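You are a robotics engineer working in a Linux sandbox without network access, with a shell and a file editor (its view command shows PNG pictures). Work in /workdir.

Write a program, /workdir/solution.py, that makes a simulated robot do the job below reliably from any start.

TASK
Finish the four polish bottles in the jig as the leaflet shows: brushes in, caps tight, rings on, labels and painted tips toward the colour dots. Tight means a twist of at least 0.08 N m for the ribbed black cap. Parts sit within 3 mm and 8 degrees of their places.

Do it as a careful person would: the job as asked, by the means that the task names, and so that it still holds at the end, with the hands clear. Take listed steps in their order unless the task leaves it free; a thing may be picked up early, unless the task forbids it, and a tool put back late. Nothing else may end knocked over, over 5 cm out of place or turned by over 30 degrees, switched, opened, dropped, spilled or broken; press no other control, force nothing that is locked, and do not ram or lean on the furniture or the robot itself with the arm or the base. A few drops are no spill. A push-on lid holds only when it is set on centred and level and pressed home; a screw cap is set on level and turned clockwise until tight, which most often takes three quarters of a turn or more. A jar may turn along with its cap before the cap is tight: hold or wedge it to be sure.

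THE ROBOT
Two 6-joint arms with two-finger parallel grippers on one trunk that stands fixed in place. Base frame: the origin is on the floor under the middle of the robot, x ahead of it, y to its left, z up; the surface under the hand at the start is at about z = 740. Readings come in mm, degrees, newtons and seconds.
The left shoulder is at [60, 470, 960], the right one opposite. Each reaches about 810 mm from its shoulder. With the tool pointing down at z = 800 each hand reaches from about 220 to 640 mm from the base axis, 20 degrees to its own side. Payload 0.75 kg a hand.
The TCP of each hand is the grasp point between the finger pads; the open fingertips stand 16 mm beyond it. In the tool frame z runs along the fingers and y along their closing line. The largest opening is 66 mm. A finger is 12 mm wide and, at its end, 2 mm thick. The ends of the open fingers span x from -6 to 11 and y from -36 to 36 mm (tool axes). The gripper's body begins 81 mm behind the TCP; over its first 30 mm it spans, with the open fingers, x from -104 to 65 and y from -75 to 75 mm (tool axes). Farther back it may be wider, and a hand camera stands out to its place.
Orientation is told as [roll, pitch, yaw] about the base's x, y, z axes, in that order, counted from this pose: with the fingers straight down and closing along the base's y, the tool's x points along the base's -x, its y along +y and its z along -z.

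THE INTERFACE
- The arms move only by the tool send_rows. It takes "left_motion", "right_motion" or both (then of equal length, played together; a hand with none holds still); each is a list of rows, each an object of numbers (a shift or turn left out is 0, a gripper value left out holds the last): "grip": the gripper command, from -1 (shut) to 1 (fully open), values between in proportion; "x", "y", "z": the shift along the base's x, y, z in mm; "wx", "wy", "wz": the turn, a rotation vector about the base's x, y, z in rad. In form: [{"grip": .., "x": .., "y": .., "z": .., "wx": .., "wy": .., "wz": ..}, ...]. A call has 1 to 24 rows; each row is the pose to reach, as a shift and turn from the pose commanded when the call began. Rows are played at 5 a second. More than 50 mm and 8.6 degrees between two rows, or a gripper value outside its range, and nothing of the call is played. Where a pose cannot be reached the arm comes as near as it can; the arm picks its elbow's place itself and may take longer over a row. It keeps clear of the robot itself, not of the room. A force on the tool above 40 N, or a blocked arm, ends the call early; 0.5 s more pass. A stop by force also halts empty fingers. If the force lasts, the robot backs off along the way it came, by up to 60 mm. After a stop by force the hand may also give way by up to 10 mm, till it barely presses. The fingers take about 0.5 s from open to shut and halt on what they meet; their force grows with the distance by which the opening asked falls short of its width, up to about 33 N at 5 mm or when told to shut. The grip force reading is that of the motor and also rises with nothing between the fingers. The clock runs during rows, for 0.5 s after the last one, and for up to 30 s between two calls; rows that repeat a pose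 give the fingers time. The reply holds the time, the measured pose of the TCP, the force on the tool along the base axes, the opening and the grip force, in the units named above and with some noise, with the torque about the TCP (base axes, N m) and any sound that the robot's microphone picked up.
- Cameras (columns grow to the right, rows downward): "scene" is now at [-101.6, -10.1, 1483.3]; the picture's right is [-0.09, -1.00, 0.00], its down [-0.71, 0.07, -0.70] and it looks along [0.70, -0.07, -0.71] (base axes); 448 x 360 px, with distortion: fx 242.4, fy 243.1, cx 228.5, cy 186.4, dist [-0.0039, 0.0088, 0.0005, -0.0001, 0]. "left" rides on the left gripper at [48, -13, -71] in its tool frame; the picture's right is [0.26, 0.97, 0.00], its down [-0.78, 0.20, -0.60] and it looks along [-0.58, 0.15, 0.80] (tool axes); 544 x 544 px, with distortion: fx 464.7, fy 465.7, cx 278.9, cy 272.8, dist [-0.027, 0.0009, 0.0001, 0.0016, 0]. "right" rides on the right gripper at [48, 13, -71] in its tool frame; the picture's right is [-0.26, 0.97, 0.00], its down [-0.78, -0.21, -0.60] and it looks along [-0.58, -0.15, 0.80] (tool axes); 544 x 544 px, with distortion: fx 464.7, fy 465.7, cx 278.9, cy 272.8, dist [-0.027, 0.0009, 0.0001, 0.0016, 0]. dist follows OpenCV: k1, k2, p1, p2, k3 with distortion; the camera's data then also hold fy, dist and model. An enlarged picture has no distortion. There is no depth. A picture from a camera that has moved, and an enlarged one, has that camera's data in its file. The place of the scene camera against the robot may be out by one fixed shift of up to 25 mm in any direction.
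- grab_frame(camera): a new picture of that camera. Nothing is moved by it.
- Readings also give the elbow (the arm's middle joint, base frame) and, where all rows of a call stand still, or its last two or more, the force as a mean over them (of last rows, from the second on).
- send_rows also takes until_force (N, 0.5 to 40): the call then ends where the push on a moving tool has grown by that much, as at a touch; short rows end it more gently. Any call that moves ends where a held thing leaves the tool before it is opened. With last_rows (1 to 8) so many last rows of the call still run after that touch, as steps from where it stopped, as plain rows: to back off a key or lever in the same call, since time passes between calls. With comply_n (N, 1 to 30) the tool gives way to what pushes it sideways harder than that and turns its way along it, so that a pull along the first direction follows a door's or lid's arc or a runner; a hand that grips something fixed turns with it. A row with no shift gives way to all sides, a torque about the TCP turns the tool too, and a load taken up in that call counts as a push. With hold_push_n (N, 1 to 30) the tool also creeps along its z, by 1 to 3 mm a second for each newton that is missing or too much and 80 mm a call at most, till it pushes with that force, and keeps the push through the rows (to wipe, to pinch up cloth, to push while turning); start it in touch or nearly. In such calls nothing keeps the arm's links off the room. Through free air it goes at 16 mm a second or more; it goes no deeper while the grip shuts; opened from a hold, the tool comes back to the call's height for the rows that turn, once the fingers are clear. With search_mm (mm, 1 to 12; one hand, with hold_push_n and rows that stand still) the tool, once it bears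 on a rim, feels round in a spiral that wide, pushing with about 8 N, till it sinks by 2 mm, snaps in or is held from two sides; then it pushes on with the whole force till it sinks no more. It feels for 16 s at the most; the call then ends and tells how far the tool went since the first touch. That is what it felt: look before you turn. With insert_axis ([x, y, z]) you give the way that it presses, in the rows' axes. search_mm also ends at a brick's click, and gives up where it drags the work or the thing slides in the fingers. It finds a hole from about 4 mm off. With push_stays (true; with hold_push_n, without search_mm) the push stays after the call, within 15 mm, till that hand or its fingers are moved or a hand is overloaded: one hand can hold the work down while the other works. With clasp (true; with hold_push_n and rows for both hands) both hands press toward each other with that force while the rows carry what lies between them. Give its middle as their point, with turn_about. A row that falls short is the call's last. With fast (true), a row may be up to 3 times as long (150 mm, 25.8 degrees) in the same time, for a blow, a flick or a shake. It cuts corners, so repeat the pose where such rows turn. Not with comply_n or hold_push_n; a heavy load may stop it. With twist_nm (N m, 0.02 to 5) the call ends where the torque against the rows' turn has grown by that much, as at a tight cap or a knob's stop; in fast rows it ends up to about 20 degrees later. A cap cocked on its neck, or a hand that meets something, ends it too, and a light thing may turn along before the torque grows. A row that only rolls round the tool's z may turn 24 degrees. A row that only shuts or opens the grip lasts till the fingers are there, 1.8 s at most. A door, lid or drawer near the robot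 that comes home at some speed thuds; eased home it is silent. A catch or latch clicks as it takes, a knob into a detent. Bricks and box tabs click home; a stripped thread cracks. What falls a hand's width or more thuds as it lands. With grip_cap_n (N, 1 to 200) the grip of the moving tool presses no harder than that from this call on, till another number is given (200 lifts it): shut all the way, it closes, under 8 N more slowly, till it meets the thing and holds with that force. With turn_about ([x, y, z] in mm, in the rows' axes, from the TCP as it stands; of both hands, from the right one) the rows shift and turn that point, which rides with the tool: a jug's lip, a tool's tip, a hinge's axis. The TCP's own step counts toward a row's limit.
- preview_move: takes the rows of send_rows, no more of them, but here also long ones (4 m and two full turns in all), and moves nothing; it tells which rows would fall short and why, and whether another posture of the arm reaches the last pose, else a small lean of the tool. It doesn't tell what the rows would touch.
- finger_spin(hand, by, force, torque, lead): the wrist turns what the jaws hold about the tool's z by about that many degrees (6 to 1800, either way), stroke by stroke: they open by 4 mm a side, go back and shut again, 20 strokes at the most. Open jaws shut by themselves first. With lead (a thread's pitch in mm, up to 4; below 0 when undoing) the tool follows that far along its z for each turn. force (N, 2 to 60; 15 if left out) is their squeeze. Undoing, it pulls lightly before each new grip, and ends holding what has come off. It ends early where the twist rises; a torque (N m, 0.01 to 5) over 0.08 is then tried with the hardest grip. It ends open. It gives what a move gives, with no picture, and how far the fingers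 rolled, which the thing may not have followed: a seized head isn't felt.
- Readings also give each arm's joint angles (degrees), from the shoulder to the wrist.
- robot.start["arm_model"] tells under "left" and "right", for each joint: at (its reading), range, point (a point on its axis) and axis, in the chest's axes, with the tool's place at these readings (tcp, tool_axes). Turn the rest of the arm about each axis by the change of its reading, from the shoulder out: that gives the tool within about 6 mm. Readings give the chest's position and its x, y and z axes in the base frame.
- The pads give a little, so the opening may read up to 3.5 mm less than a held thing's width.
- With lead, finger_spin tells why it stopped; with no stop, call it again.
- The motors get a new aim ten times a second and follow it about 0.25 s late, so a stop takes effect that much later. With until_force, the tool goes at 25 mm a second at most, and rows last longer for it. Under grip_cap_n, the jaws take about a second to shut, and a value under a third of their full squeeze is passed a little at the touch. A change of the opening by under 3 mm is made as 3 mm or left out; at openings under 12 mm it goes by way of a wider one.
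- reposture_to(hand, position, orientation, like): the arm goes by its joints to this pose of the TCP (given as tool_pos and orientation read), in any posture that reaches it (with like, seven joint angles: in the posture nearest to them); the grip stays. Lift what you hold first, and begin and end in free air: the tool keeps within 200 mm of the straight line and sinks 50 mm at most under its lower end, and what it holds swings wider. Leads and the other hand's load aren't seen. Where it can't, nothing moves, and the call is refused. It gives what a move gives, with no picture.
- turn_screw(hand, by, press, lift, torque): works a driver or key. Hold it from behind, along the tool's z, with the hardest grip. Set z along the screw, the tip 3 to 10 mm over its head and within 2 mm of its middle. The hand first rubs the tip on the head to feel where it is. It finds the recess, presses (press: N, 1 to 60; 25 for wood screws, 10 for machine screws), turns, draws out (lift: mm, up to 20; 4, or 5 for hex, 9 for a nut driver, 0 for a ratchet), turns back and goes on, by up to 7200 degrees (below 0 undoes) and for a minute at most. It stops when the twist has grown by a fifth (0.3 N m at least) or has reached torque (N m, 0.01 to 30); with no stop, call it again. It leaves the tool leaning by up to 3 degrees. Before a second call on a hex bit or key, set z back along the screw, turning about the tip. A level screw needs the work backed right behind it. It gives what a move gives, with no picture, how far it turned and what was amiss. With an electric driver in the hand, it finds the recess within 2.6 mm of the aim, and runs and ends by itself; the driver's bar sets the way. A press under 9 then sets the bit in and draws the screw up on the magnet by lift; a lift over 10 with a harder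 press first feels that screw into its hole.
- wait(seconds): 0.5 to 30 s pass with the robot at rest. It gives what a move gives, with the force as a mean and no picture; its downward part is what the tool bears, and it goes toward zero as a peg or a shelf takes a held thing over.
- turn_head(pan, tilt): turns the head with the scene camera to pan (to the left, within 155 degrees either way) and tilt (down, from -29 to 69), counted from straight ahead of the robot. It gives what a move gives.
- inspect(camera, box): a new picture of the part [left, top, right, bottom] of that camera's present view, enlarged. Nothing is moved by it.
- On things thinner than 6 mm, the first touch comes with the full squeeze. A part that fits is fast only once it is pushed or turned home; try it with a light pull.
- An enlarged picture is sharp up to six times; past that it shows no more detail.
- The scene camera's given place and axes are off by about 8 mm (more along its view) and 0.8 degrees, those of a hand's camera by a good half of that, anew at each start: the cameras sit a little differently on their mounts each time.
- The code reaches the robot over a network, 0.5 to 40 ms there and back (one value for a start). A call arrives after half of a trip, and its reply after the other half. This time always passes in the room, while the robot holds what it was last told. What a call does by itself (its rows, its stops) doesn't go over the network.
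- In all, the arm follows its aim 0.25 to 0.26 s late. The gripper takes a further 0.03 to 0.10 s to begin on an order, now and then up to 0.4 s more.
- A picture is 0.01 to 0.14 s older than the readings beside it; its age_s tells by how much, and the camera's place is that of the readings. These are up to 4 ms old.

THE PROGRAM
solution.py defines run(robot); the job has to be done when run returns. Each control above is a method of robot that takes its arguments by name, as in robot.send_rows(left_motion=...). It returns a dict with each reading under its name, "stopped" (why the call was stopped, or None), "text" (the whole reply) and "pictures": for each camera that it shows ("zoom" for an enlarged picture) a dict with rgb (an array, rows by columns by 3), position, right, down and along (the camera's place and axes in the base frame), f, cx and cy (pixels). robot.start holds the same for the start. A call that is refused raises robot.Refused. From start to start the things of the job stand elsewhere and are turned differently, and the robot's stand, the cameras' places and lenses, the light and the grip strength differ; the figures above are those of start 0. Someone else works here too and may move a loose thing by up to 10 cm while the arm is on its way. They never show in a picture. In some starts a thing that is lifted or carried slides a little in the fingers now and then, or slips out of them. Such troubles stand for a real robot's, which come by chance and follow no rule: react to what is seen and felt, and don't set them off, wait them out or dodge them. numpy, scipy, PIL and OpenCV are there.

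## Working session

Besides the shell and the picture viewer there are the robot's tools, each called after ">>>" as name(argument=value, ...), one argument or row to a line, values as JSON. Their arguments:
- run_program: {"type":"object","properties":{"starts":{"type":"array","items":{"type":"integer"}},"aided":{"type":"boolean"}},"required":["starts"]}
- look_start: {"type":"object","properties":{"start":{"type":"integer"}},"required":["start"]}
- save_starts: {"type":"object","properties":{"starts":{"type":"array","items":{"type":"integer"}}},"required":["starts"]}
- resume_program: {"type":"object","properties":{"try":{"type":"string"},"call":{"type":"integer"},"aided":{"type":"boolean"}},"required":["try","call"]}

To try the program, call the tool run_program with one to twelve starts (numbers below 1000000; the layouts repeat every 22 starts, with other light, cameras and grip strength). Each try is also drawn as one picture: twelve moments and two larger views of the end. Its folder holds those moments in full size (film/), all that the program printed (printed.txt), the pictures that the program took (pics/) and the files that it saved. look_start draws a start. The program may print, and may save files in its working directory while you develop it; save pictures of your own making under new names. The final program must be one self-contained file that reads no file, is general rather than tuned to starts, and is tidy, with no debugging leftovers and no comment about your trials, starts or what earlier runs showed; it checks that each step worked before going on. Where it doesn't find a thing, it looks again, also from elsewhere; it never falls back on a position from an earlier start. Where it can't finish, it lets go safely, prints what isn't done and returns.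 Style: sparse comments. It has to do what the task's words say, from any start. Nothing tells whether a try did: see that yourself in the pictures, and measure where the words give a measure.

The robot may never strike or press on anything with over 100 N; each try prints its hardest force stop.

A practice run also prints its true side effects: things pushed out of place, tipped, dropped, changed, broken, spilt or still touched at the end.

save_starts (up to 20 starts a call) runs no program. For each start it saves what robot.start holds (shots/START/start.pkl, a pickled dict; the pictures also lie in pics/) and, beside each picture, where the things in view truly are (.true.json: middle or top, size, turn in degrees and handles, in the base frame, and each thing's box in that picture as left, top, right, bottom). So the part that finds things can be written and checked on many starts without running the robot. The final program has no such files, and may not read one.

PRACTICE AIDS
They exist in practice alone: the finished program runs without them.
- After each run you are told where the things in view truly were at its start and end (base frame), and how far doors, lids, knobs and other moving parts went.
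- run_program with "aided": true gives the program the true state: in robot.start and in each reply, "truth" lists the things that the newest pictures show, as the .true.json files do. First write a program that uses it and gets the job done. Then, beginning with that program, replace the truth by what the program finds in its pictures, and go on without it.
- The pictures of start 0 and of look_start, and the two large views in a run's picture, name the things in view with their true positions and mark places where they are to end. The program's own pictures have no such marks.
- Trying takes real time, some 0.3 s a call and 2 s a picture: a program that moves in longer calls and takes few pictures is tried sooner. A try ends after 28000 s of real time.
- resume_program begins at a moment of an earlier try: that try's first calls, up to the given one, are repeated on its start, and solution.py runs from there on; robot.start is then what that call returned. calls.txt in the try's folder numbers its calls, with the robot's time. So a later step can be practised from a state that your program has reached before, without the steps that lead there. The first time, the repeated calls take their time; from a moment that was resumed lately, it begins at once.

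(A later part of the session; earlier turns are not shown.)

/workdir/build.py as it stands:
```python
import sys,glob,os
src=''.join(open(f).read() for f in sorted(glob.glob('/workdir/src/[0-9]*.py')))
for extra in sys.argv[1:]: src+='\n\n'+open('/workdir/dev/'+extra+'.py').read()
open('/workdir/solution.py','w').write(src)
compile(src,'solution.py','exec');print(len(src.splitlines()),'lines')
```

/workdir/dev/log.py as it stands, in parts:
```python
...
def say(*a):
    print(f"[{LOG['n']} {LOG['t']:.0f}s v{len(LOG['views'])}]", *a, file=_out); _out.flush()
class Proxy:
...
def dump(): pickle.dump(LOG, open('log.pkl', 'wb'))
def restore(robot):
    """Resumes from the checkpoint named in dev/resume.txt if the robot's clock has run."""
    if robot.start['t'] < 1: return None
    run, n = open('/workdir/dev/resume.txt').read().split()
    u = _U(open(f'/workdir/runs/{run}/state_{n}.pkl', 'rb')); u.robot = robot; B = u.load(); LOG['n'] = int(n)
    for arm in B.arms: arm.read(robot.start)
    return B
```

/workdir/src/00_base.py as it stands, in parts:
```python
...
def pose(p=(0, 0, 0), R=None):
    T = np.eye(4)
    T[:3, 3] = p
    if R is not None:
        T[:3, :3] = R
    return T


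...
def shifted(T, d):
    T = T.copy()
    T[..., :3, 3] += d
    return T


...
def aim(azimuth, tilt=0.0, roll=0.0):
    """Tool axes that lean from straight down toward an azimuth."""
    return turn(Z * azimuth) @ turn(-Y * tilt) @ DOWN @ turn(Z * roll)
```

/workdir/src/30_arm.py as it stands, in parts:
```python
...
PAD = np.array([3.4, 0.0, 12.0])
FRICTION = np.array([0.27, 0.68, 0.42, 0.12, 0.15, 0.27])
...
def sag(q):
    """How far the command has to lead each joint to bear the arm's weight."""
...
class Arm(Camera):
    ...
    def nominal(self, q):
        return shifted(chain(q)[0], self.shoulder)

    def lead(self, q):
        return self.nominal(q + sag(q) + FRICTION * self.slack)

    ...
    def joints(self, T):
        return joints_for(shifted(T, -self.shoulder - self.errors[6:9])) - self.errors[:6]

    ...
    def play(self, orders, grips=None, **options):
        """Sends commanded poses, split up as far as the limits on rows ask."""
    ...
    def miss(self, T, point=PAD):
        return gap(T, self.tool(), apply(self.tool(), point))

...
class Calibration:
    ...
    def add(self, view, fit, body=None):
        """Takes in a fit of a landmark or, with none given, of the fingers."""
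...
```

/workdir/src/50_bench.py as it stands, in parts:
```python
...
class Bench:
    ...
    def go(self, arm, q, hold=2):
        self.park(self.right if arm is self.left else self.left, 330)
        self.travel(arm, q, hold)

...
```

```bash
cd /workdir && W=170 ./lg; tail -8 runs/020_start1/printed.txt
```

```text
## 020_start1
[308 542s v1] 0.8949862851795225 37 [-8.46 2.68 -0.19 -0.05 -0.05 -0.02]
[308 542s v1] plan whi-brush right final True cost 0.1 w 9.0 open 25 tilt 0/0 camup -0.0/0.0 to (293.5,-124.6,784.4) yaw 22 tilt 0.0
[315 553s v2] pick whi-brush (470.5,-210.9,776.3) yaw -2 tilt 0.6 opening 7.6 held [ 0.87 0. -0.32]
[318 557s v3] sight_load 0.76 n45 [ 0.17 0.22 -1.04 0.07 0.05 -0.02] sd [0.28 0.24 0.77 0.25 0.3 1.49]
[318 557s v3] sight_stack off jig [0.48 0.39 6.8 ] yaw 0.2
[320 559s v3] trim step [ 0.51 0.48 -0. ] went [-0.69 1.55 -0.51] push -0.4 F [1.4, 1.7, 2.6]
[321 560s v3] trim step [ 0.96 -0.53 0. ] went [ 0.71 -0.51 -0.17] push -0.6 F [-0.1, 0.4, 2.4]
[322 560s v3] trim step [ 0.5 -0.19 0. ] went [-0. -0.1 -0.1] push -0.7 F [-0.2, 0.1, 2.9]
[323 561s v3] trim step [ 0.5 -0.13 0. ] went [-0.1 0. -0.1] push -0.8 F [0.5, -0.2, 2.8]
[324 562s v3] trim step [ 0.57 -0.13 0. ] went [-0.09 0.1 -0. ] push -0.8 F [-0.8, 0.0, 2.3]
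[325 563s v3] trim step [ 0.63 -0.19 0. ] went [-0. -0.1 -0.1] push -0.9 F [-1.1, -1.1, 3.1]
[326 563s v3] trim step [ 0.63 -0.13 0. ] went [ 0.02 -0.28 -0.87] push -1.8 F [-2.1, -1.8, 1.6]
[327 564s v3] lower step [ 0.48 0.04 -4.91] went [ 1.23 1.36 -2.69] push 0.5 F [-0.1, 1.3, 3.5]
[328 565s v3] lower step [-0.14 -0.64 -6. ] went [-0.12 -0.64 -6.29] push 0.2 F [0.4, 2.0, 3.7]
[329 567s v3] lower step [-0.07 -0.32 -7.79] went [ 0.2 -0.53 -8.12] push -0.1 F [1.0, 1.2, 3.2]
[330 568s v3] lower step [-0.17 -0.05 -8.18] went [ 0.23 -0.05 -8.02] push 0.1 F [0.0, 1.9, 3.3]
[331 569s v3] lower step [-0.29 -0.03 -7.63] went [-0.5 -0.05 -7.49] push 0.2 F [-0.7, 1.3, 2.6]
[332 570s v3] lower step [-0.04 -0.01 -3.89] went [ 0.47 0.11 -3.84] push 0.3 F [1.5, 2.1, 2.4]
[333 570s v3] lower step [-0.27 -0.06 -2.5 ] went [ 0.04 0.02 -2.61] push 0.2 F [0.9, 0.6, 4.5]
[334 571s v3] lower step [-0.29 -0.07 -2.5 ] went [-0.01 -0.1 -0.1 ] push 2.6 F [-2.5, -2.3, 9.5]
[335 572s v3] lower step [-0.29 -0.02 -2.5 ] went [ 0.09 0.1 -0.1 ] push 5.0 F [-2.8, -3.7, 10.8]
[336 573s v3] lower step [-0. -0. -2.5] went [ 0. 0.1 -0.1] push 7.4 F [-3.3, -5.3, 15.2]
[336 573s v3] lower short 1.0 miss [-0.67 -0.23 -1.04 -0.2 0.08 -0.24] F [-3.3, -5.3, 15.2]
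[337 573s v3] let_go step [ 0. 0. 10.4] went [-1.27 -1.51 0.43] push -2.7 F [-0.2, 0.0, 3.0]
[340 577s v4] [([300.0, -124.0, 785.0], -75.0, 0), ([576.0, -246.0, 765.0], -90.0, 0)]
[343 581s v5] 0.9219336032993989 39 [-8.92 1.32 -0.71 0.03 0.15 -0.02]
[343 581s v5] plan whi-brush right final True cost 0.1 w 9.0 open 25 tilt 0/0 camup 0.0/0.0 to (338.3,-67.8,784.4) yaw 22 tilt 0.0
[350 592s v6] pick whi-brush (536.2,-212.8,776.3) yaw 0 tilt 0.3 opening 7.6 held [-0.39 0. 0.19]
[353 596s v7] sight_load 0.80 n40 [ 0.54 -0.09 -0.49 0.9 -0.12 -0.1 ] sd [0.31 0.25 0.81 0.26 0.31 1.49]
[353 596s v7] sight_stack off jig [ 0.43 -0.47 6.98] yaw -0.2
[355 598s v7] trim step [ 0.54 0.01 -0. ] went [ 0.09 0. -0.3 ] push -0.3 F [-7.5, -8.3, 0.5]
[356 599s v7] trim step [0.48 0.01 0. ] went [ 0. 0.1 -0.1] push -0.4 F [-6.2, -8.2, 0.6]
[357 599s v7] trim step [ 0.47 -0.06 0. ] went [ 0.98 -0.14 -0.11] push -0.6 F [-6.3, -9.1, 0.8]
[358 600s v7] lower step [-0.12 0.03 -4.29] went [ 1.87 2.78 -2.66] push 1.3 F [-1.7, -2.2, 1.5]
[359 601s v7] lower step [-1.06 -1.36 -6. ] went [ 0.69 0.57 -3.19] push 4.2 F [0.4, 1.5, 2.9]
[360 602s v7] lower step [-0. -0. -3.79] went [ 0.14 0.01 -3.6 ] push 4.4 F [0.0, 1.4, 2.0]
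[361 603s v7] lower step [-0. -0. -3.62] went [-2.37 -3.36 -7.2 ] push 0.4 F [-4.2, -5.0, 1.4]
[362 604s v7] lower step [-0.29 0.02 -7.65] went [ 1.02 1.8 -5.16] push 3.0 F [0.5, 2.6, 2.1]
[363 605s v7] lower step [-0. -0. -4.96] went [ 0.42 0.04 -4.99] push 3.0 F [-0.5, 0.4, 3.5]
[364 606s v7] lower step [-1.02 -0.9 -5.01] went [-0.25 -0.51 -3.55] push 4.4 F [0.5, 1.6, 3.3]
[365 607s v7] lower step [-0. -0. -3.55] went [ 0.05 0.31 -3.61] push 4.4 F [1.4, 0.9, 1.8]
[366 608s v7] lower step [-0. -0. -3.61] went [-0.2 -0.14 -3.57] push 4.4 F [1.5, 1.0, 3.2]
[367 609s v7] lower step [-0. -0. -2.5] went [-0.03 0.01 -2.1 ] push 4.8 F [0.4, 1.1, 4.9]
[368 610s v7] lower step [-0. -0. -2.5] went [-0.36 -0.37 -0.37] push 6.8 F [-1.7, -0.9, 8.8]
[368 610s v7] lower short 1.6 miss [-1.24 -1.08 -1.65 -0.07 0.06 0.08] F [-1.7, -0.9, 8.8]
[369 610s v7] let_go step [0. 0. 9.85] went [-1.53 -2.67 -0.09] push -3.4 F [-0.8, -1.4, -0.2]
[372 614s v8] [([345.0, -68.0, 785.0], -69.0, 0), ([575.0, -247.0, 765.0], -89.0, 0)]
[375 618s v9] 0.3097417264238686 39 [-7.21 2.29 -0.94 -0.28 -0.27 0. ]
[375 618s v9] plan whi-brush right final True cost 0.9 w 9.0 open 25 tilt 9/9 camup -0.2/-0.2 to (383.0,-11.4,784.4) yaw 22 tilt 0.0
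[380 624s v10] trim step [-1.04 -0.36 -0. ] went [-1.84 -1.11 -1.56] push -1.8 F [-4.4, -0.8, 2.3]
[382 626s v10] pick step [-0.27 -0.68 -1.33] went [ 1.37 0.63 -0.87] push 2.3 F [4.8, 2.2, 1.4]
[384 630s v10] pick whi-brush (600.2,-213.6,776.4) yaw 1 tilt 0.0 opening 7.6 held [2.48 0. 0.39]
[387 635s v11] sight_load 0.82 n51 [-0.48 0.12 0.15 0.01 -0.07 -0.05] sd [0.28 0.25 0.61 0.22 0.26 1.49]
[387 635s v11] sight_stack off jig [0.44 0.58 6.78] yaw 0.2
[389 637s v11] trim step [ 0.31 -0.29 -0. ] went [-0.28 -0.38 -1.17] push -1.2 F [0.0, -0.7, 2.5]
[390 638s v11] trim step [ 0.5 -0.04 0. ] went [-0.17 -0.29 -0.68] push -1.9 F [-1.4, -1.5, 1.8]
[391 639s v11] trim step [0.61 0.15 0. ] went [-0.1 -0.1 -0.1] push -2.0 F [-0.2, -2.1, 2.4]
[392 639s v11] trim step [0.68 0.21 0. ] went [-0.01 -0.1 -0.4 ] push -2.4 F [-1.3, -3.1, 1.5]
[393 640s v11] trim step [0.68 0.27 0. ] went [-0.62 -0.66 -2.42] push -4.9 F [-6.4, -7.5, -0.2]
[394 641s v11] trim step [1.09 0.7 0. ] went [-1.11 0.72 -0.24] push -5.1 F [-7.8, -9.6, 0.1]
[395 642s v11] trim step [1.81 0.23 0. ] went [ 0.73 0.48 -0.93] push -6.0 F [-4.9, -6.2, 1.1]
[396 643s v11] lower step [ 1.02 -0.06 -6.99] went [ 2.49 1.46 -3.82] push -2.6 F [-3.2, -3.9, 2.0]
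[397 644s v11] lower step [-0.22 -0.79 -7.31] went [ 1.59 1.66 -5.31] push -0.4 F [0.6, 1.5, 2.1]
[398 645s v11] lower step [-1.02 -1.62 -8.22] went [-1.23 -1.76 -7.49] push 0.2 F [0.1, 2.4, 3.0]
[399 646s v11] lower step [-0.4 -0.74 -7.82] went [-0.76 -1.27 -7.62] push 0.3 F [0.7, 0.8, 3.2]
[400 647s v11] lower step [-0.02 -0.11 -5.95] went [-1.27 -1.12 -7.36] push -1.3 F [-0.9, -1.2, 3.0]
[401 648s v11] lower step [ 0.61 0.45 -3.13] went [-0.28 -0.86 -3.55] push -1.7 F [-5.7, -6.8, 2.5]
[402 649s v11] lower step [ 0.75 0.88 -3.37] went [ 1.12 1.54 -0.18] push 1.6 F [-8.0, -9.8, 6.9]
[403 650s v11] lower step [ 0.19 0.11 -2.5 ] went [ 0.52 0.58 -0.05] push 4.1 F [-7.1, -9.5, 9.2]
[404 650s v11] lower step [-0. -0. -2.5] went [ 0.21 0.3 -0.1 ] push 6.5 F [-9.2, -12.1, 10.4]
[404 650s v11] lower short 0.7 miss [-0.35 -0.65 -0.66 -0.26 -0.09 -0.09] F [-9.2, -12.1, 10.4]
[405 651s v11] let_go step [0. 0. 9.51] went [-0.46 -1.44 0.52] push -2.6 F [-6.3, -9.0, 3.0]
[408 654s v12] [([389.0, -11.0, 785.0], -69.0, 0), ([573.0, -247.0, 765.0], -89.0, 0)]
[411 660s v13] 0.1509511502332665 29 [-5.84 4.36 -1.34 0.46 0.08 0.01]
[411 660s v13] plan whi-brush right final True cost 2.7 w 9.0 open 25 tilt 27/27 camup 0.5/0.5 to (427.8,44.8,784.4) yaw 37 tilt 0.0
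[419 676s v14] pick whi-brush (665.2,-213.3,775.9) yaw 0 tilt 0.5 opening 7.6 held [-0.41 0. 0.34]
[422 681s v15] sight_load 0.63 n12 [ 0.22 0.01 -0.67 -0.01 -0.47 0.05] sd [1. 0.78 0.96 3.19 4.2 1.49]
[422 681s v15] sight_stack off jig [-0.16 0.12 6.73] yaw 0.5
[424 684s v15] trim step [ 0.64 -0.12 -0. ] went [-0.4 0.66 -1.26] push -1.2 F [1.1, 2.6, 2.3]
[425 684s v15] trim step [ 0.91 -0.55 0. ] went [-0.34 -0.17 -0.68] push -1.9 F [1.4, 2.0, 2.1]
[426 685s v15] trim step [ 1.13 -0.44 0. ] went [-0.46 -0.03 -0.34] push -2.2 F [-1.7, -2.5, 2.4]
[427 686s v15] trim step [ 1.43 -0.42 0. ] went [2.35 0.06 0.09] push -2.1 F [1.4, 1.5, 2.7]
[428 686s v15] trim step [-0.1 -0.46 0. ] went [-0.69 0.18 -0.33] push -2.5 F [-0.3, 0.7, 2.5]
[429 687s v15] trim step [ 0.35 -0.57 0. ] went [ 0.09 -0.2 -1. ] push -3.5 F [1.7, 4.2, 2.1]
[430 688s v15] trim step [ 0.29 -0.45 0. ] went [ 0.14 -0.27 -0.29] push -3.8 F [1.3, 2.0, 1.8]
[431 689s v15] lower step [ 0.15 -0.21 -5.9 ] went [-0.21 -0.03 -3.72] push -1.6 F [1.8, 2.9, 2.7]
[432 690s v15] lower step [ 0.26 -0.19 -6.81] went [-0.51 -1.11 -8.13] push -2.9 F [-2.7, -2.4, 1.9]
[433 691s v15] lower step [ 0.51 0.37 -9.47] went [ 0.23 -0.02 -8.43] push -1.8 F [-1.0, -1.2, 2.8]
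[434 693s v15] lower step [ 0.39 0.38 -10.41] went [ 2.6 0.43 -10.8 ] push -2.3 F [1.9, 2.7, 2.5]
[435 694s v15] lower step [-0.91 0.16 -5.22] went [-0.84 0.27 -3.74] push -0.8 F [0.7, 1.9, 3.1]
[436 694s v15] lower step [-0.49 0.02 -2.88] went [-0.1 -0.26 -2.63] push -0.5 F [1.0, 2.0, 3.2]
[437 695s v15] lower step [-0.44 0.15 -2.75] went [ 0.38 0.39 -0.64] push 1.6 F [1.7, 2.2, 5.4]
[438 696s v15] lower step [-0.63 -0.04 -2.5 ] went [-0.07 0.23 -0.11] push 3.9 F [-4.7, -8.3, 7.5]
[439 697s v15] lower step [-0. -0. -2.5] went [ 0. 0.1 -0.1] push 6.3 F [-5.0, -8.8, 9.1]
[439 697s v15] lower short 1.0 miss [-1.19 -0.41 -0.95 -0.28 0.23 0.12] F [-5.0, -8.8, 9.1]
[440 698s v15] let_go step [0. 0. 9.31] went [-0.79 -0.47 0.12] push -2.9 F [-1.0, -2.9, 2.8]
[443 701s v16] [([389.0, -11.0, 785.0], -69.0, 0), ([433.0, 46.0, 785.0], -53.0, 0), ([573.0, -248.0, 765.0], -89.0, 0)]
[443 701s v16] == checkpoint brushes real 59 cpu 4
[448 709s v18] locate bla-cap (421.5,-161.5,749.3) yaw 146 tilt 90.4 views 2 oriented True
[448 709s v18] plan bla-cap right final False cost 6.4 w 19.8 open 36 tilt 4/0 camup -0.0/0.0 to (345.0,-265.0,749.9) yaw -36 tilt 90.0
[456 727s v19] pick bla-cap (420.4,-163.0,749.5) yaw 146 tilt 90.4 opening 18.8 held [ 0.09 -0. 0.46]
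[458 730s v20] sight_load 0.89 n72 [-0.18 0.06 -1. 0.04 0.38 0.37] sd [0.06 0.08 0.17 1.08 0.82 0.2 ]
[460 733s v20] lower step [ 0.21 -0.67 -3.59] went [-0.46 -0.28 -3.39] push 0.2 F [2.5, 0.4, 2.3]
[461 734s v20] lower step [ 0.44 -0.53 -2.5 ] went [-0.06 -0.02 -2.23] push 0.5 F [1.4, 2.0, 2.3]
[462 734s v20] lower step [ 0.47 -0.52 -2.5 ] went [-0.33 -0.4 -1.88] push 1.1 F [0.7, 0.9, 8.8]
[463 735s v20] lower step [ 0.64 -0.32 -2.5 ] went [ 0.19 0. -0.2 ] push 3.4 F [-2.8, -1.4, 15.0]
[464 736s v20] lower step [ 0. -0. -2.5] went [ 0.24 0.11 -0.12] push 5.8 F [-4.3, -1.2, 21.8]
[464 736s v20] lower short -0.6 miss [ 0.84 -0.75 0.63 -0.06 0.02 -0.31] F [-4.3, -1.2, 21.8]
[465 736s v20] let_go step [0. 0. 8.8] went [-0.15 0.02 0.39] push -2.6 F [2.2, 2.5, 2.4]
[467 740s v20] plan bla-cap right final True cost 5.0 w 19.8 open 36 tilt 36/54 camup -0.6/0.8 to (293.6,-124.0,805.0) yaw 172 tilt 0.0
[475 751s v21] pick bla-cap (344.2,-265.0,749.4) yaw 145 tilt 90.6 opening 18.8 held [-0.49 -0. 0.64]
[479 760s v22] sight_load 0.92 n66 [-0.51 0.1 -0.32 0.22 0.28 0.13] sd [0.1 0.07 0.19 0.22 0.17 1.17]
[479 760s v22] sight_jig right FAILED
[479 760s v22] sight_stack FAILED
Traceback (most recent call last):
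  File "solution.py", line 1958, in run
    B.insert(part,move,slot);move.arm.look();say(truth('cap'))
    ~~~~~~~~^^^^^^^^^^^^^^^^
  File "solution.py", line 1825, in insert
    raise Trouble("the jig has moved")
<run_path>.Trouble: the jig has moved
```

```bash
cd /workdir && ./vw 020_start1 2,3,8,12,14,21 3 0.8
```

```text
(no output)
```

View /workdir/m1.png

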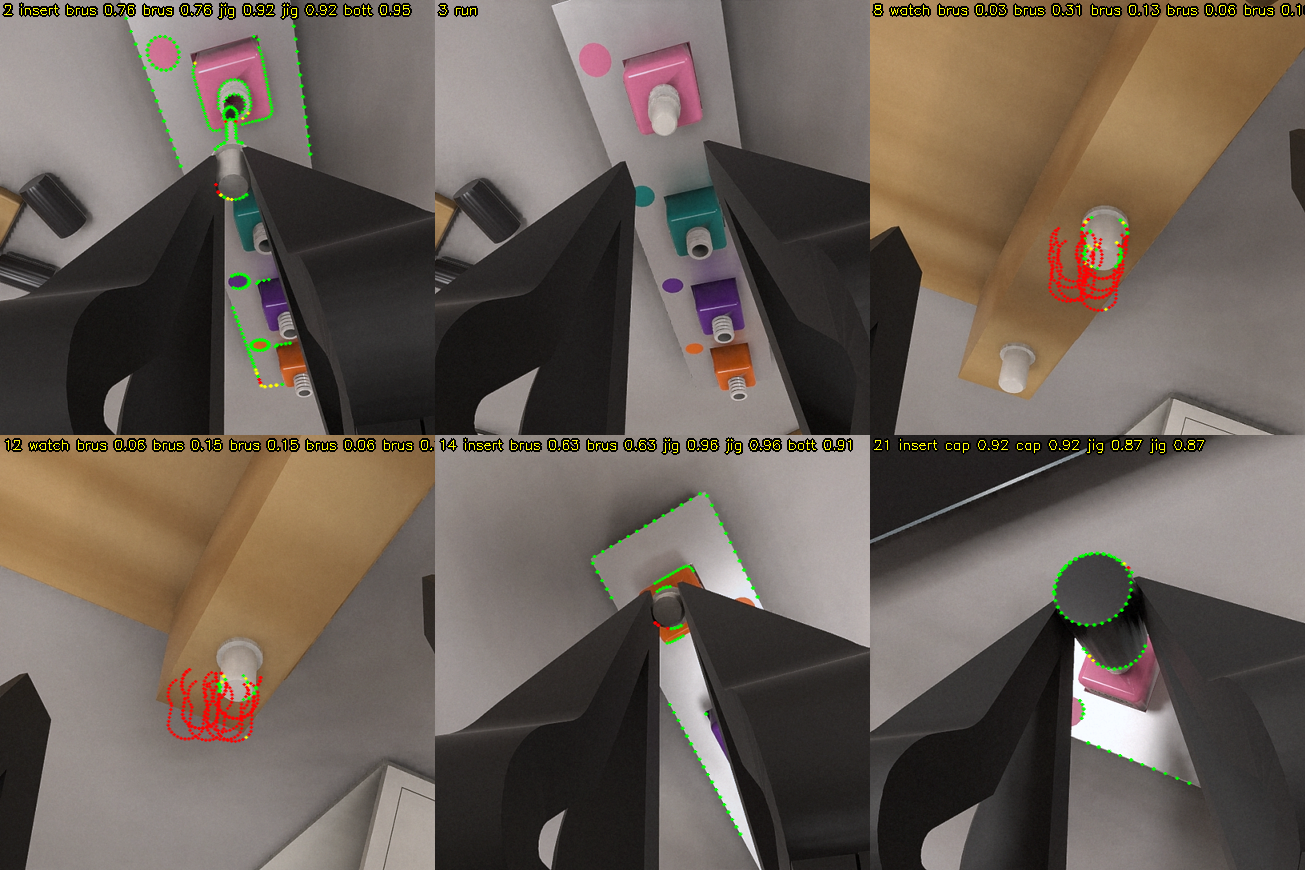

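```bash
cd /workdir && cat > dev/t3.py <<'E'
RUN_UP=np.array([.4,1.2,.6,1.0,1.2,.8])
def settle(arm,T,point,onward=-Z,n=4,mode=0):
    goal=arm.joints(T);trend=arm.joints(shifted(T,onward*20))-goal
    side=np.where(np.abs(trend)>.05,np.sign(trend),1);arm.slack=side
    bias=np.zeros(6);out=[]
    for i in range(n):
        back=arm.nominal(goal+bias+sag(goal)-(RUN_UP+FRICTION)*side)
        ks={0:(.6,.3,0,0),1:(0,0),2:(.75,.5,.25,0,0)}[mode]
        arm.play([back]*2+[arm.lead(goal+bias-RUN_UP*side*k) for k in ks])
        e=goal-arm.q;m=arm.miss(T,point);out.append(f'{m[0]:.1f},{m[1]:.1f},{m[2]:.1f}')
        if i in(1,2): say('     e',e*side)
        if i<n-1: bias+=e
    say('mode',mode,'settle',' | '.join(out),'bias',bias*side)
    out=[]
    for z in (4,8,14,22,30,40):
        U=shifted(T,onward*z);arm.play([arm.lead(arm.joints(shifted(T,onward*(z-k)))+bias) for k in (2,0)]);m=arm.miss(U,point);out.append(f'{m[0]:.1f},{m[1]:.1f},{m[2]:.1f}')
    say('       down',' | '.join(out));arm.order=arm.lead(arm.q)
def run(robot):
    robot=Proxy(robot);B=restore(robot)
    try:
        for arm,p,az,tilt,roll in ((B.right,(300,-120,900),50,0,0),(B.right,(430,40,900),50,27,0),(B.right,(350,-60,900),50,54,0),(B.left,(330,-60,900),-60,10,30),(B.left,(430,40,900),-50,0,90),(B.left,(330,220,900),-50,30,0)):
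            for mode in range(3):
                T=pose(np.add(p,(mode*7,mode*5,0)),aim(az,tilt,roll));B.go(arm,arm.joints(shifted(T,Z*10)));settle(arm,T,PAD+Z*25,mode=mode)
    except Exception: traceback.print_exc()
    dump()
E
echo "020_start1 443" > dev/resume.txt; python3 build.py log trace t3
```

```text
1961 lines
```

>>> resume_program(
  try="020_start1",
  call=443,
)

```text
start 1: the program ran to its end; ended at 975 s after 200 calls; force stops 0; side effects: none; picture: runs/021_start1/film.png
truly, at the start (base frame, mm): capping jig middle [538.0, 131.0, 752.0], turned 13.0 degrees; square pink bottle middle [609.0, 272.0, 772.0], turned -90.0 degrees; pink swatch ring middle [542.0, 348.0, 753.0], turned -90.0 degrees; square teal bottle middle [477.0, 272.0, 772.0], turned -90.0 degrees; bottle brush middle [543.0, -209.0, 778.0], turned -90.0 degrees; teal swatch ring middle [686.0, 369.0, 753.0], turned 0.0 degrees; square purple bottle middle [669.0, 243.0, 772.0], turned -24.0 degrees; bottle brush middle [609.0, -209.0, 778.0], turned -90.0 degrees; purple swatch ring middle [476.0, 348.0, 753.0], turned -90.0 degrees; square orange bottle middle [543.0, 272.0, 772.0], turned -90.0 degrees; bottle brush middle [675.0, -209.0, 778.0], turned -90.0 degrees; orange swatch ring middle [608.0, 348.0, 753.0], turned -90.0 degrees; ribbed black cap middle [496.0, -156.0, 754.0], turned 46.0 degrees; ribbed black cap middle [427.0, -161.0, 750.0], turned 153.0 degrees; ribbed black cap middle [459.0, -339.0, 750.0], turned -56.0 degrees; ribbed black cap middle [498.0, -295.0, 758.0], turned 150.0 degrees
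truly, at the end (base frame, mm): capping jig middle [369.0, -41.0, 752.0], turned 52.0 degrees; square pink bottle middle [299.0, -125.0, 773.0], turned 52.0 degrees; pink swatch ring middle [542.0, 348.0, 753.0], turned -90.0 degrees; square teal bottle middle [344.0, -68.0, 773.0], turned 52.0 degrees; teal swatch ring middle [686.0, 369.0, 753.0], turned 0.0 degrees; square purple bottle middle [388.0, -11.0, 773.0], turned 52.0 degrees; bottle brush middle [389.0, -11.0, 785.0], turned -69.0 degrees; purple swatch ring middle [476.0, 348.0, 753.0], turned -90.0 degrees; square orange bottle middle [433.0, 46.0, 773.0], turned 52.0 degrees; bottle brush middle [433.0, 46.0, 785.0], turned -53.0 degrees; orange swatch ring middle [608.0, 348.0, 753.0], turned -90.0 degrees; ribbed black cap middle [495.0, -155.0, 750.0], turned 9.0 degrees; ribbed black cap middle [427.0, -161.0, 750.0], turned 153.0 degrees; ribbed black cap middle [459.0, -339.0, 750.0], turned -56.0 degrees; ribbed black cap middle [494.0, -299.0, 758.0], turned 150.0 degrees; black powder jar middle [446.0, -490.0, 761.0], turned -90.0 degrees
```

```bash
cd /workdir && W=170 ./lg | cut -d']' -f2-
```

```text
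## 021_start1
 e [ 0.08 -0.02 0.05 -0.17 -0.03 0.2 ]
 e [-0.19 -0.22 0.29 0.37 0.26 -0.25]
 mode 0 settle 0.0,0.7,0.7 | -0.2,-0.4,-0.1 | -0.2,-0.3,0.2 | -0.2,-0.3,-0.1 bias [-0.2 -0.19 0.11 0.48 0.05 -0.03]
 down -0.0,-0.6,-0.3 | 0.2,-0.5,-0.1 | 0.1,-0.6,-0.6 | 0.4,-0.8,-0.4 | 0.4,-1.1,-0.2 | 0.8,-1.2,-1.3
 e [-0.01 -0.11 0.13 -0.08 0.08 0.02]
 e [ 0.17 0.14 -0.31 -0.29 -0.24 0.12]
 mode 1 settle 0.0,-0.9,-0.3 | 0.2,-0.5,0.2 | 0.3,0.7,0.4 | -1.3,0.1,-0.5 bias [-0.08 0.13 -0.29 -0.05 -0.46 -0.03]
 down -0.7,0.4,-0.5 | -0.8,-0.2,0.2 | -0.5,-0.3,-1.3 | -0.3,-0.6,-1.3 | -0.5,-0.7,-1.0 | -0.2,-0.5,-1.3
 e [-0.08 -0.11 0.28 0.24 0.28 -0.02]
 e [-0. -0.09 -0.02 0.04 -0.04 -0.35]
 mode 2 settle -0.1,-1.3,-1.0 | -0.5,-0.1,-0.5 | -0.0,0.2,0.8 | -0.1,0.1,-0.2 bias [-0.16 -0.02 0.18 0.25 -0.07 -0.25]
 down -0.2,-0.0,-0.5 | -0.3,-0.3,-1.0 | 0.0,-0.3,-0.6 | 0.5,-0.7,-0.4 | 0.8,-0.8,-1.3 | 1.2,-0.3,-1.2
 e [ 0.03 -0.07 0.26 0.17 0.08 0.17]
 e [-0.08 -0.13 0.1 -0.26 0.23 -0.07]
 mode 0 settle 0.4,-1.1,-0.8 | -0.3,-0.8,-0.8 | 0.3,0.4,1.1 | -0.5,0.1,-1.1 bias [-0.09 -0.07 0.18 0.06 -0.06 0.11]
 down -0.6,-0.4,-1.4 | -0.2,-0.1,-0.6 | 0.0,-0.4,-1.3 | -0.1,-0.7,-1.3 | -0.0,-0.8,-1.1 | 0.1,-0.5,-0.9
 e [ 0.08 0.02 0.18 -0.02 0.14 0.11]
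 e [-0.02 -0.14 0.21 0.14 0.17 -0.14]
 mode 1 settle 0.9,-1.8,-3.0 | -1.0,0.3,-1.2 | 0.4,-0.5,0.4 | -0.8,0.7,0.1 bias [-0.09 0.34 -0.11 0.11 -0.37 0.44]
 down -0.3,1.7,1.1 | -0.6,0.7,0.1 | -0.7,-0.3,-1.0 | -0.4,-0.2,-1.0 | -0.3,-0.1,-1.6 | 0.1,0.0,-1.6
 e [-0.12 -0.04 0.15 -0.3 0.09 -0.13]
 e [-0.09 0.08 -0.23 -0.02 -0.12 -0.28]
 mode 2 settle -0.7,-1.5,-2.7 | 0.1,-0.4,-0.5 | 1.1,-0.2,0.5 | 0.4,1.7,2.1 bias [-0.19 0.24 -0.12 -0.17 -0.45 -0.17]
 down -0.5,0.6,0.8 | -0.4,0.5,-0.1 | -0.3,0.4,-1.2 | -0.5,-0.5,-1.1 | 0.0,0.4,-0.0 | -0.3,-0.7,-0.9
 e [ 0.02 0.14 -0.22 -1.74 -0.3 -1.19]
 e [-0.19 0.11 -0.04 4.85 0.15 4.1 ]
 mode 0 settle -1.7,0.1,0.3 | 0.5,-0.3,-1.2 | -0.2,2.4,1.2 | 0.2,-2.4,-0.9 bias [ 0.15 0.11 -0.07 1.63 0.07 1.74]
 down 0.6,-2.7,-0.8 | 2.2,-2.6,-0.4 | 2.2,-3.3,-0.9 | 3.2,-4.2,-0.1 | 1.7,-2.7,0.2 | 2.6,-3.1,0.4
 e [ 0.03 -0.26 0.27 0.42 0.08 0.66]
 e [-0.06 0.09 -0.12 1.83 -0.1 1.69]
 mode 1 settle 1.0,-1.6,-0.1 | -0.9,-0.6,0.9 | -0.3,1.3,0.3 | 0.3,0.1,0.4 bias [-0.28 -0.29 0.2 2.38 -0.32 1.99]
 down 0.9,-1.0,-0.2 | 1.5,-0.9,-1.0 | 2.5,-2.0,-0.7 | 1.2,-0.9,-0.0 | 2.2,-1.8,-0.1 | 3.0,-2.4,-0.3
 e [ 0.02 -0.05 -0.01 -1.18 -0.01 -0.93]
 e [-0.09 -0. -0.13 1.73 -0.13 1.05]
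 mode 2 settle -0.7,-1.2,-1.1 | 0.4,-0.5,0.2 | 0.1,1.1,1.0 | -0.3,-0.7,-0.7 bias [-0.06 -0.15 -0.12 -1.11 -0.58 -1.49]
 down 0.3,-0.6,-0.4 | 0.8,-1.7,-0.7 | -0.5,-0.6,-0.7 | 0.5,-1.6,-0.7 | 1.2,-1.9,-0.5 | -0.1,-0.7,-0.4
 e [ 0.06 -0.08 0.05 -0.17 0.06 0.1 ]
 e [ 0.04 0.22 -0.24 -0.23 -0.2 0.12]
 mode 0 settle 1.3,0.4,-0.4 | 0.0,-0.2,0.6 | -0.5,-0.1,-1.0 | -1.1,0.2,-0.4 bias [ 0.14 0.39 -0.59 -0.19 -0.43 0.33]
 down -1.6,0.6,-0.5 | -1.0,-0.0,-0.0 | -1.3,0.4,-0.7 | -1.6,0.6,-0.7 | -1.7,0.5,-0.6 | -1.5,0.5,0.5
 e [ 0.04 0.67 -0.5 0.03 -0.18 0.07]
 e [ 0.03 0.05 -0.21 -0.31 -0.14 0. ]
 mode 1 settle 0.5,1.4,-0.6 | 0.7,-0.1,-4.2 | -0.7,-0.7,0.6 | 0.0,1.3,-0.0 bias [ 0.17 0.13 0.53 -0.27 0.55 0.18]
 down -0.7,1.4,-0.8 | -0.5,0.4,0.2 | -0.8,0.4,0.3 | -0.4,-0.3,1.6 | -0.9,0.0,-0.7 | -0.9,-0.0,-0.1
 e [-0.02 0.61 -0.51 0.24 -1.06 0.1 ]
 e [ 0.09 -0.2 0.39 -0.3 0.37 0.15]
 mode 2 settle 1.0,-1.9,1.7 | -0.8,3.0,-4.0 | -0.2,-0.2,0.0 | -0.2,-0.1,1.6 bias [ 0.05 0.42 -0.4 -0.02 -0.47 0.09]
 down 0.4,-0.8,2.2 | 0.1,-0.8,0.6 | -0.2,-0.1,-0.2 | -0.5,0.3,-1.0 | -0.9,0.6,-0.2 | -0.7,0.4,-1.2
 e [-0.06 0.43 -0.79 0.2 -0.52 -0.07]
 e [-0.1 -0.31 0.66 0.09 0.38 -0.18]
 mode 0 settle 0.0,0.6,0.3 | 0.5,-0.2,-0.1 | -0.9,0.2,-0.4 | 0.2,0.0,-0.4 bias [-0.11 0.23 -0.39 0.29 -0.49 -0.31]
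 down -0.9,-0.3,0.8 | -0.2,-1.1,2.8 | -0.4,-0.9,1.4 | -0.8,-0.3,-0.9 | -0.2,-0.8,-0.6 | -1.3,-0.2,-0.6
 e [-0.37 0.16 -0.52 0.31 -0.37 -0.37]
 e [ 0.41 -0.01 0.01 -0.4 -0.12 0.33]
 mode 1 settle -0.3,1.4,-5.0 | -1.5,-1.9,1.2 | 1.5,2.0,0.0 | -0.7,-2.0,0.3 bias [ 0.16 0.77 -0.73 -0.22 -0.77 -0.1 ]
 down -1.3,-1.8,-0.4 | -1.4,-1.6,-1.4 | -1.2,-1.9,-1.1 | -1.1,-1.8,-1.2 | -1.3,-1.9,-0.9 | -1.5,-1.9,-0.8
 e [-0.07 -0.08 0.47 0.01 0.35 0.27]
 e [-0.09 0.09 -0.28 0.22 -0.18 -0.28]
 mode 2 settle 0.1,0.6,1.9 | -0.7,-0.2,-1.7 | 0.2,-0.2,0.5 | 0.0,0.2,0.7 bias [-0.05 0.25 -0.63 0.07 -0.66 -0.09]
 down -0.2,0.6,-0.2 | -0.2,0.2,-0.3 | -0.4,0.5,0.1 | -0.6,0.2,0.1 | -0.4,0.2,0.5 | -0.3,0.1,-0.3
 e [ 0.27 0.03 0.09 0.18 -0.05 0.31]
 e [ 0. 0.08 -0.01 -0.33 0.21 -0.48]
 mode 0 settle 1.0,-1.2,4.0 | 0.4,1.6,-0.8 | 0.9,0.1,-0.2 | -0.7,-0.2,0.2 bias [ 0.18 -0.36 -0.13 -0.53 -0.01 -1.29]
 down -0.8,0.0,-0.1 | -1.2,-0.3,-0.1 | -0.7,-0.7,0.3 | -0.4,-0.3,-0.1 | -0.6,0.4,-0.3 | -1.3,-1.4,-0.6
 e [-0.11 -0.01 -0.03 -0.06 0.18 -0.42]
 e [-0.03 0.03 -0.08 -0.27 -0.34 -0.11]
 mode 1 settle 0.1,0.9,2.3 | 0.4,-0.9,0.6 | -0.7,0.4,-0.4 | -0.5,0.1,0.0 bias [-0.05 -0.51 0.09 -0.47 -0.15 -0.7 ]
 down -0.3,0.1,0.3 | -0.2,0.4,0.2 | 0.1,0.2,0.2 | -0.3,1.1,0.7 | -0.9,-0.1,0.8 | -0.6,0.6,0.4
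 e [ 0.23 0.05 -0.09 0.58 -0.28 0.49]
 e [ 0.01 0. 0.1 -0.24 -0.03 -0.01]
 mode 2 settle -0.3,-0.5,2.9 | 0.1,0.4,-0.0 | -0.4,0.8,-0.7 | 0.7,-0.1,0.4 bias [ 0.12 -0.54 0.25 0.37 -0.07 0.53]
 down 0.5,-0.3,0.4 | 0.8,-0.5,0.4 | 0.2,-1.1,-0.6 | 0.1,-0.6,-0.4 | 0.6,-0.8,-0.3 | -0.0,-0.9,-0.6
```

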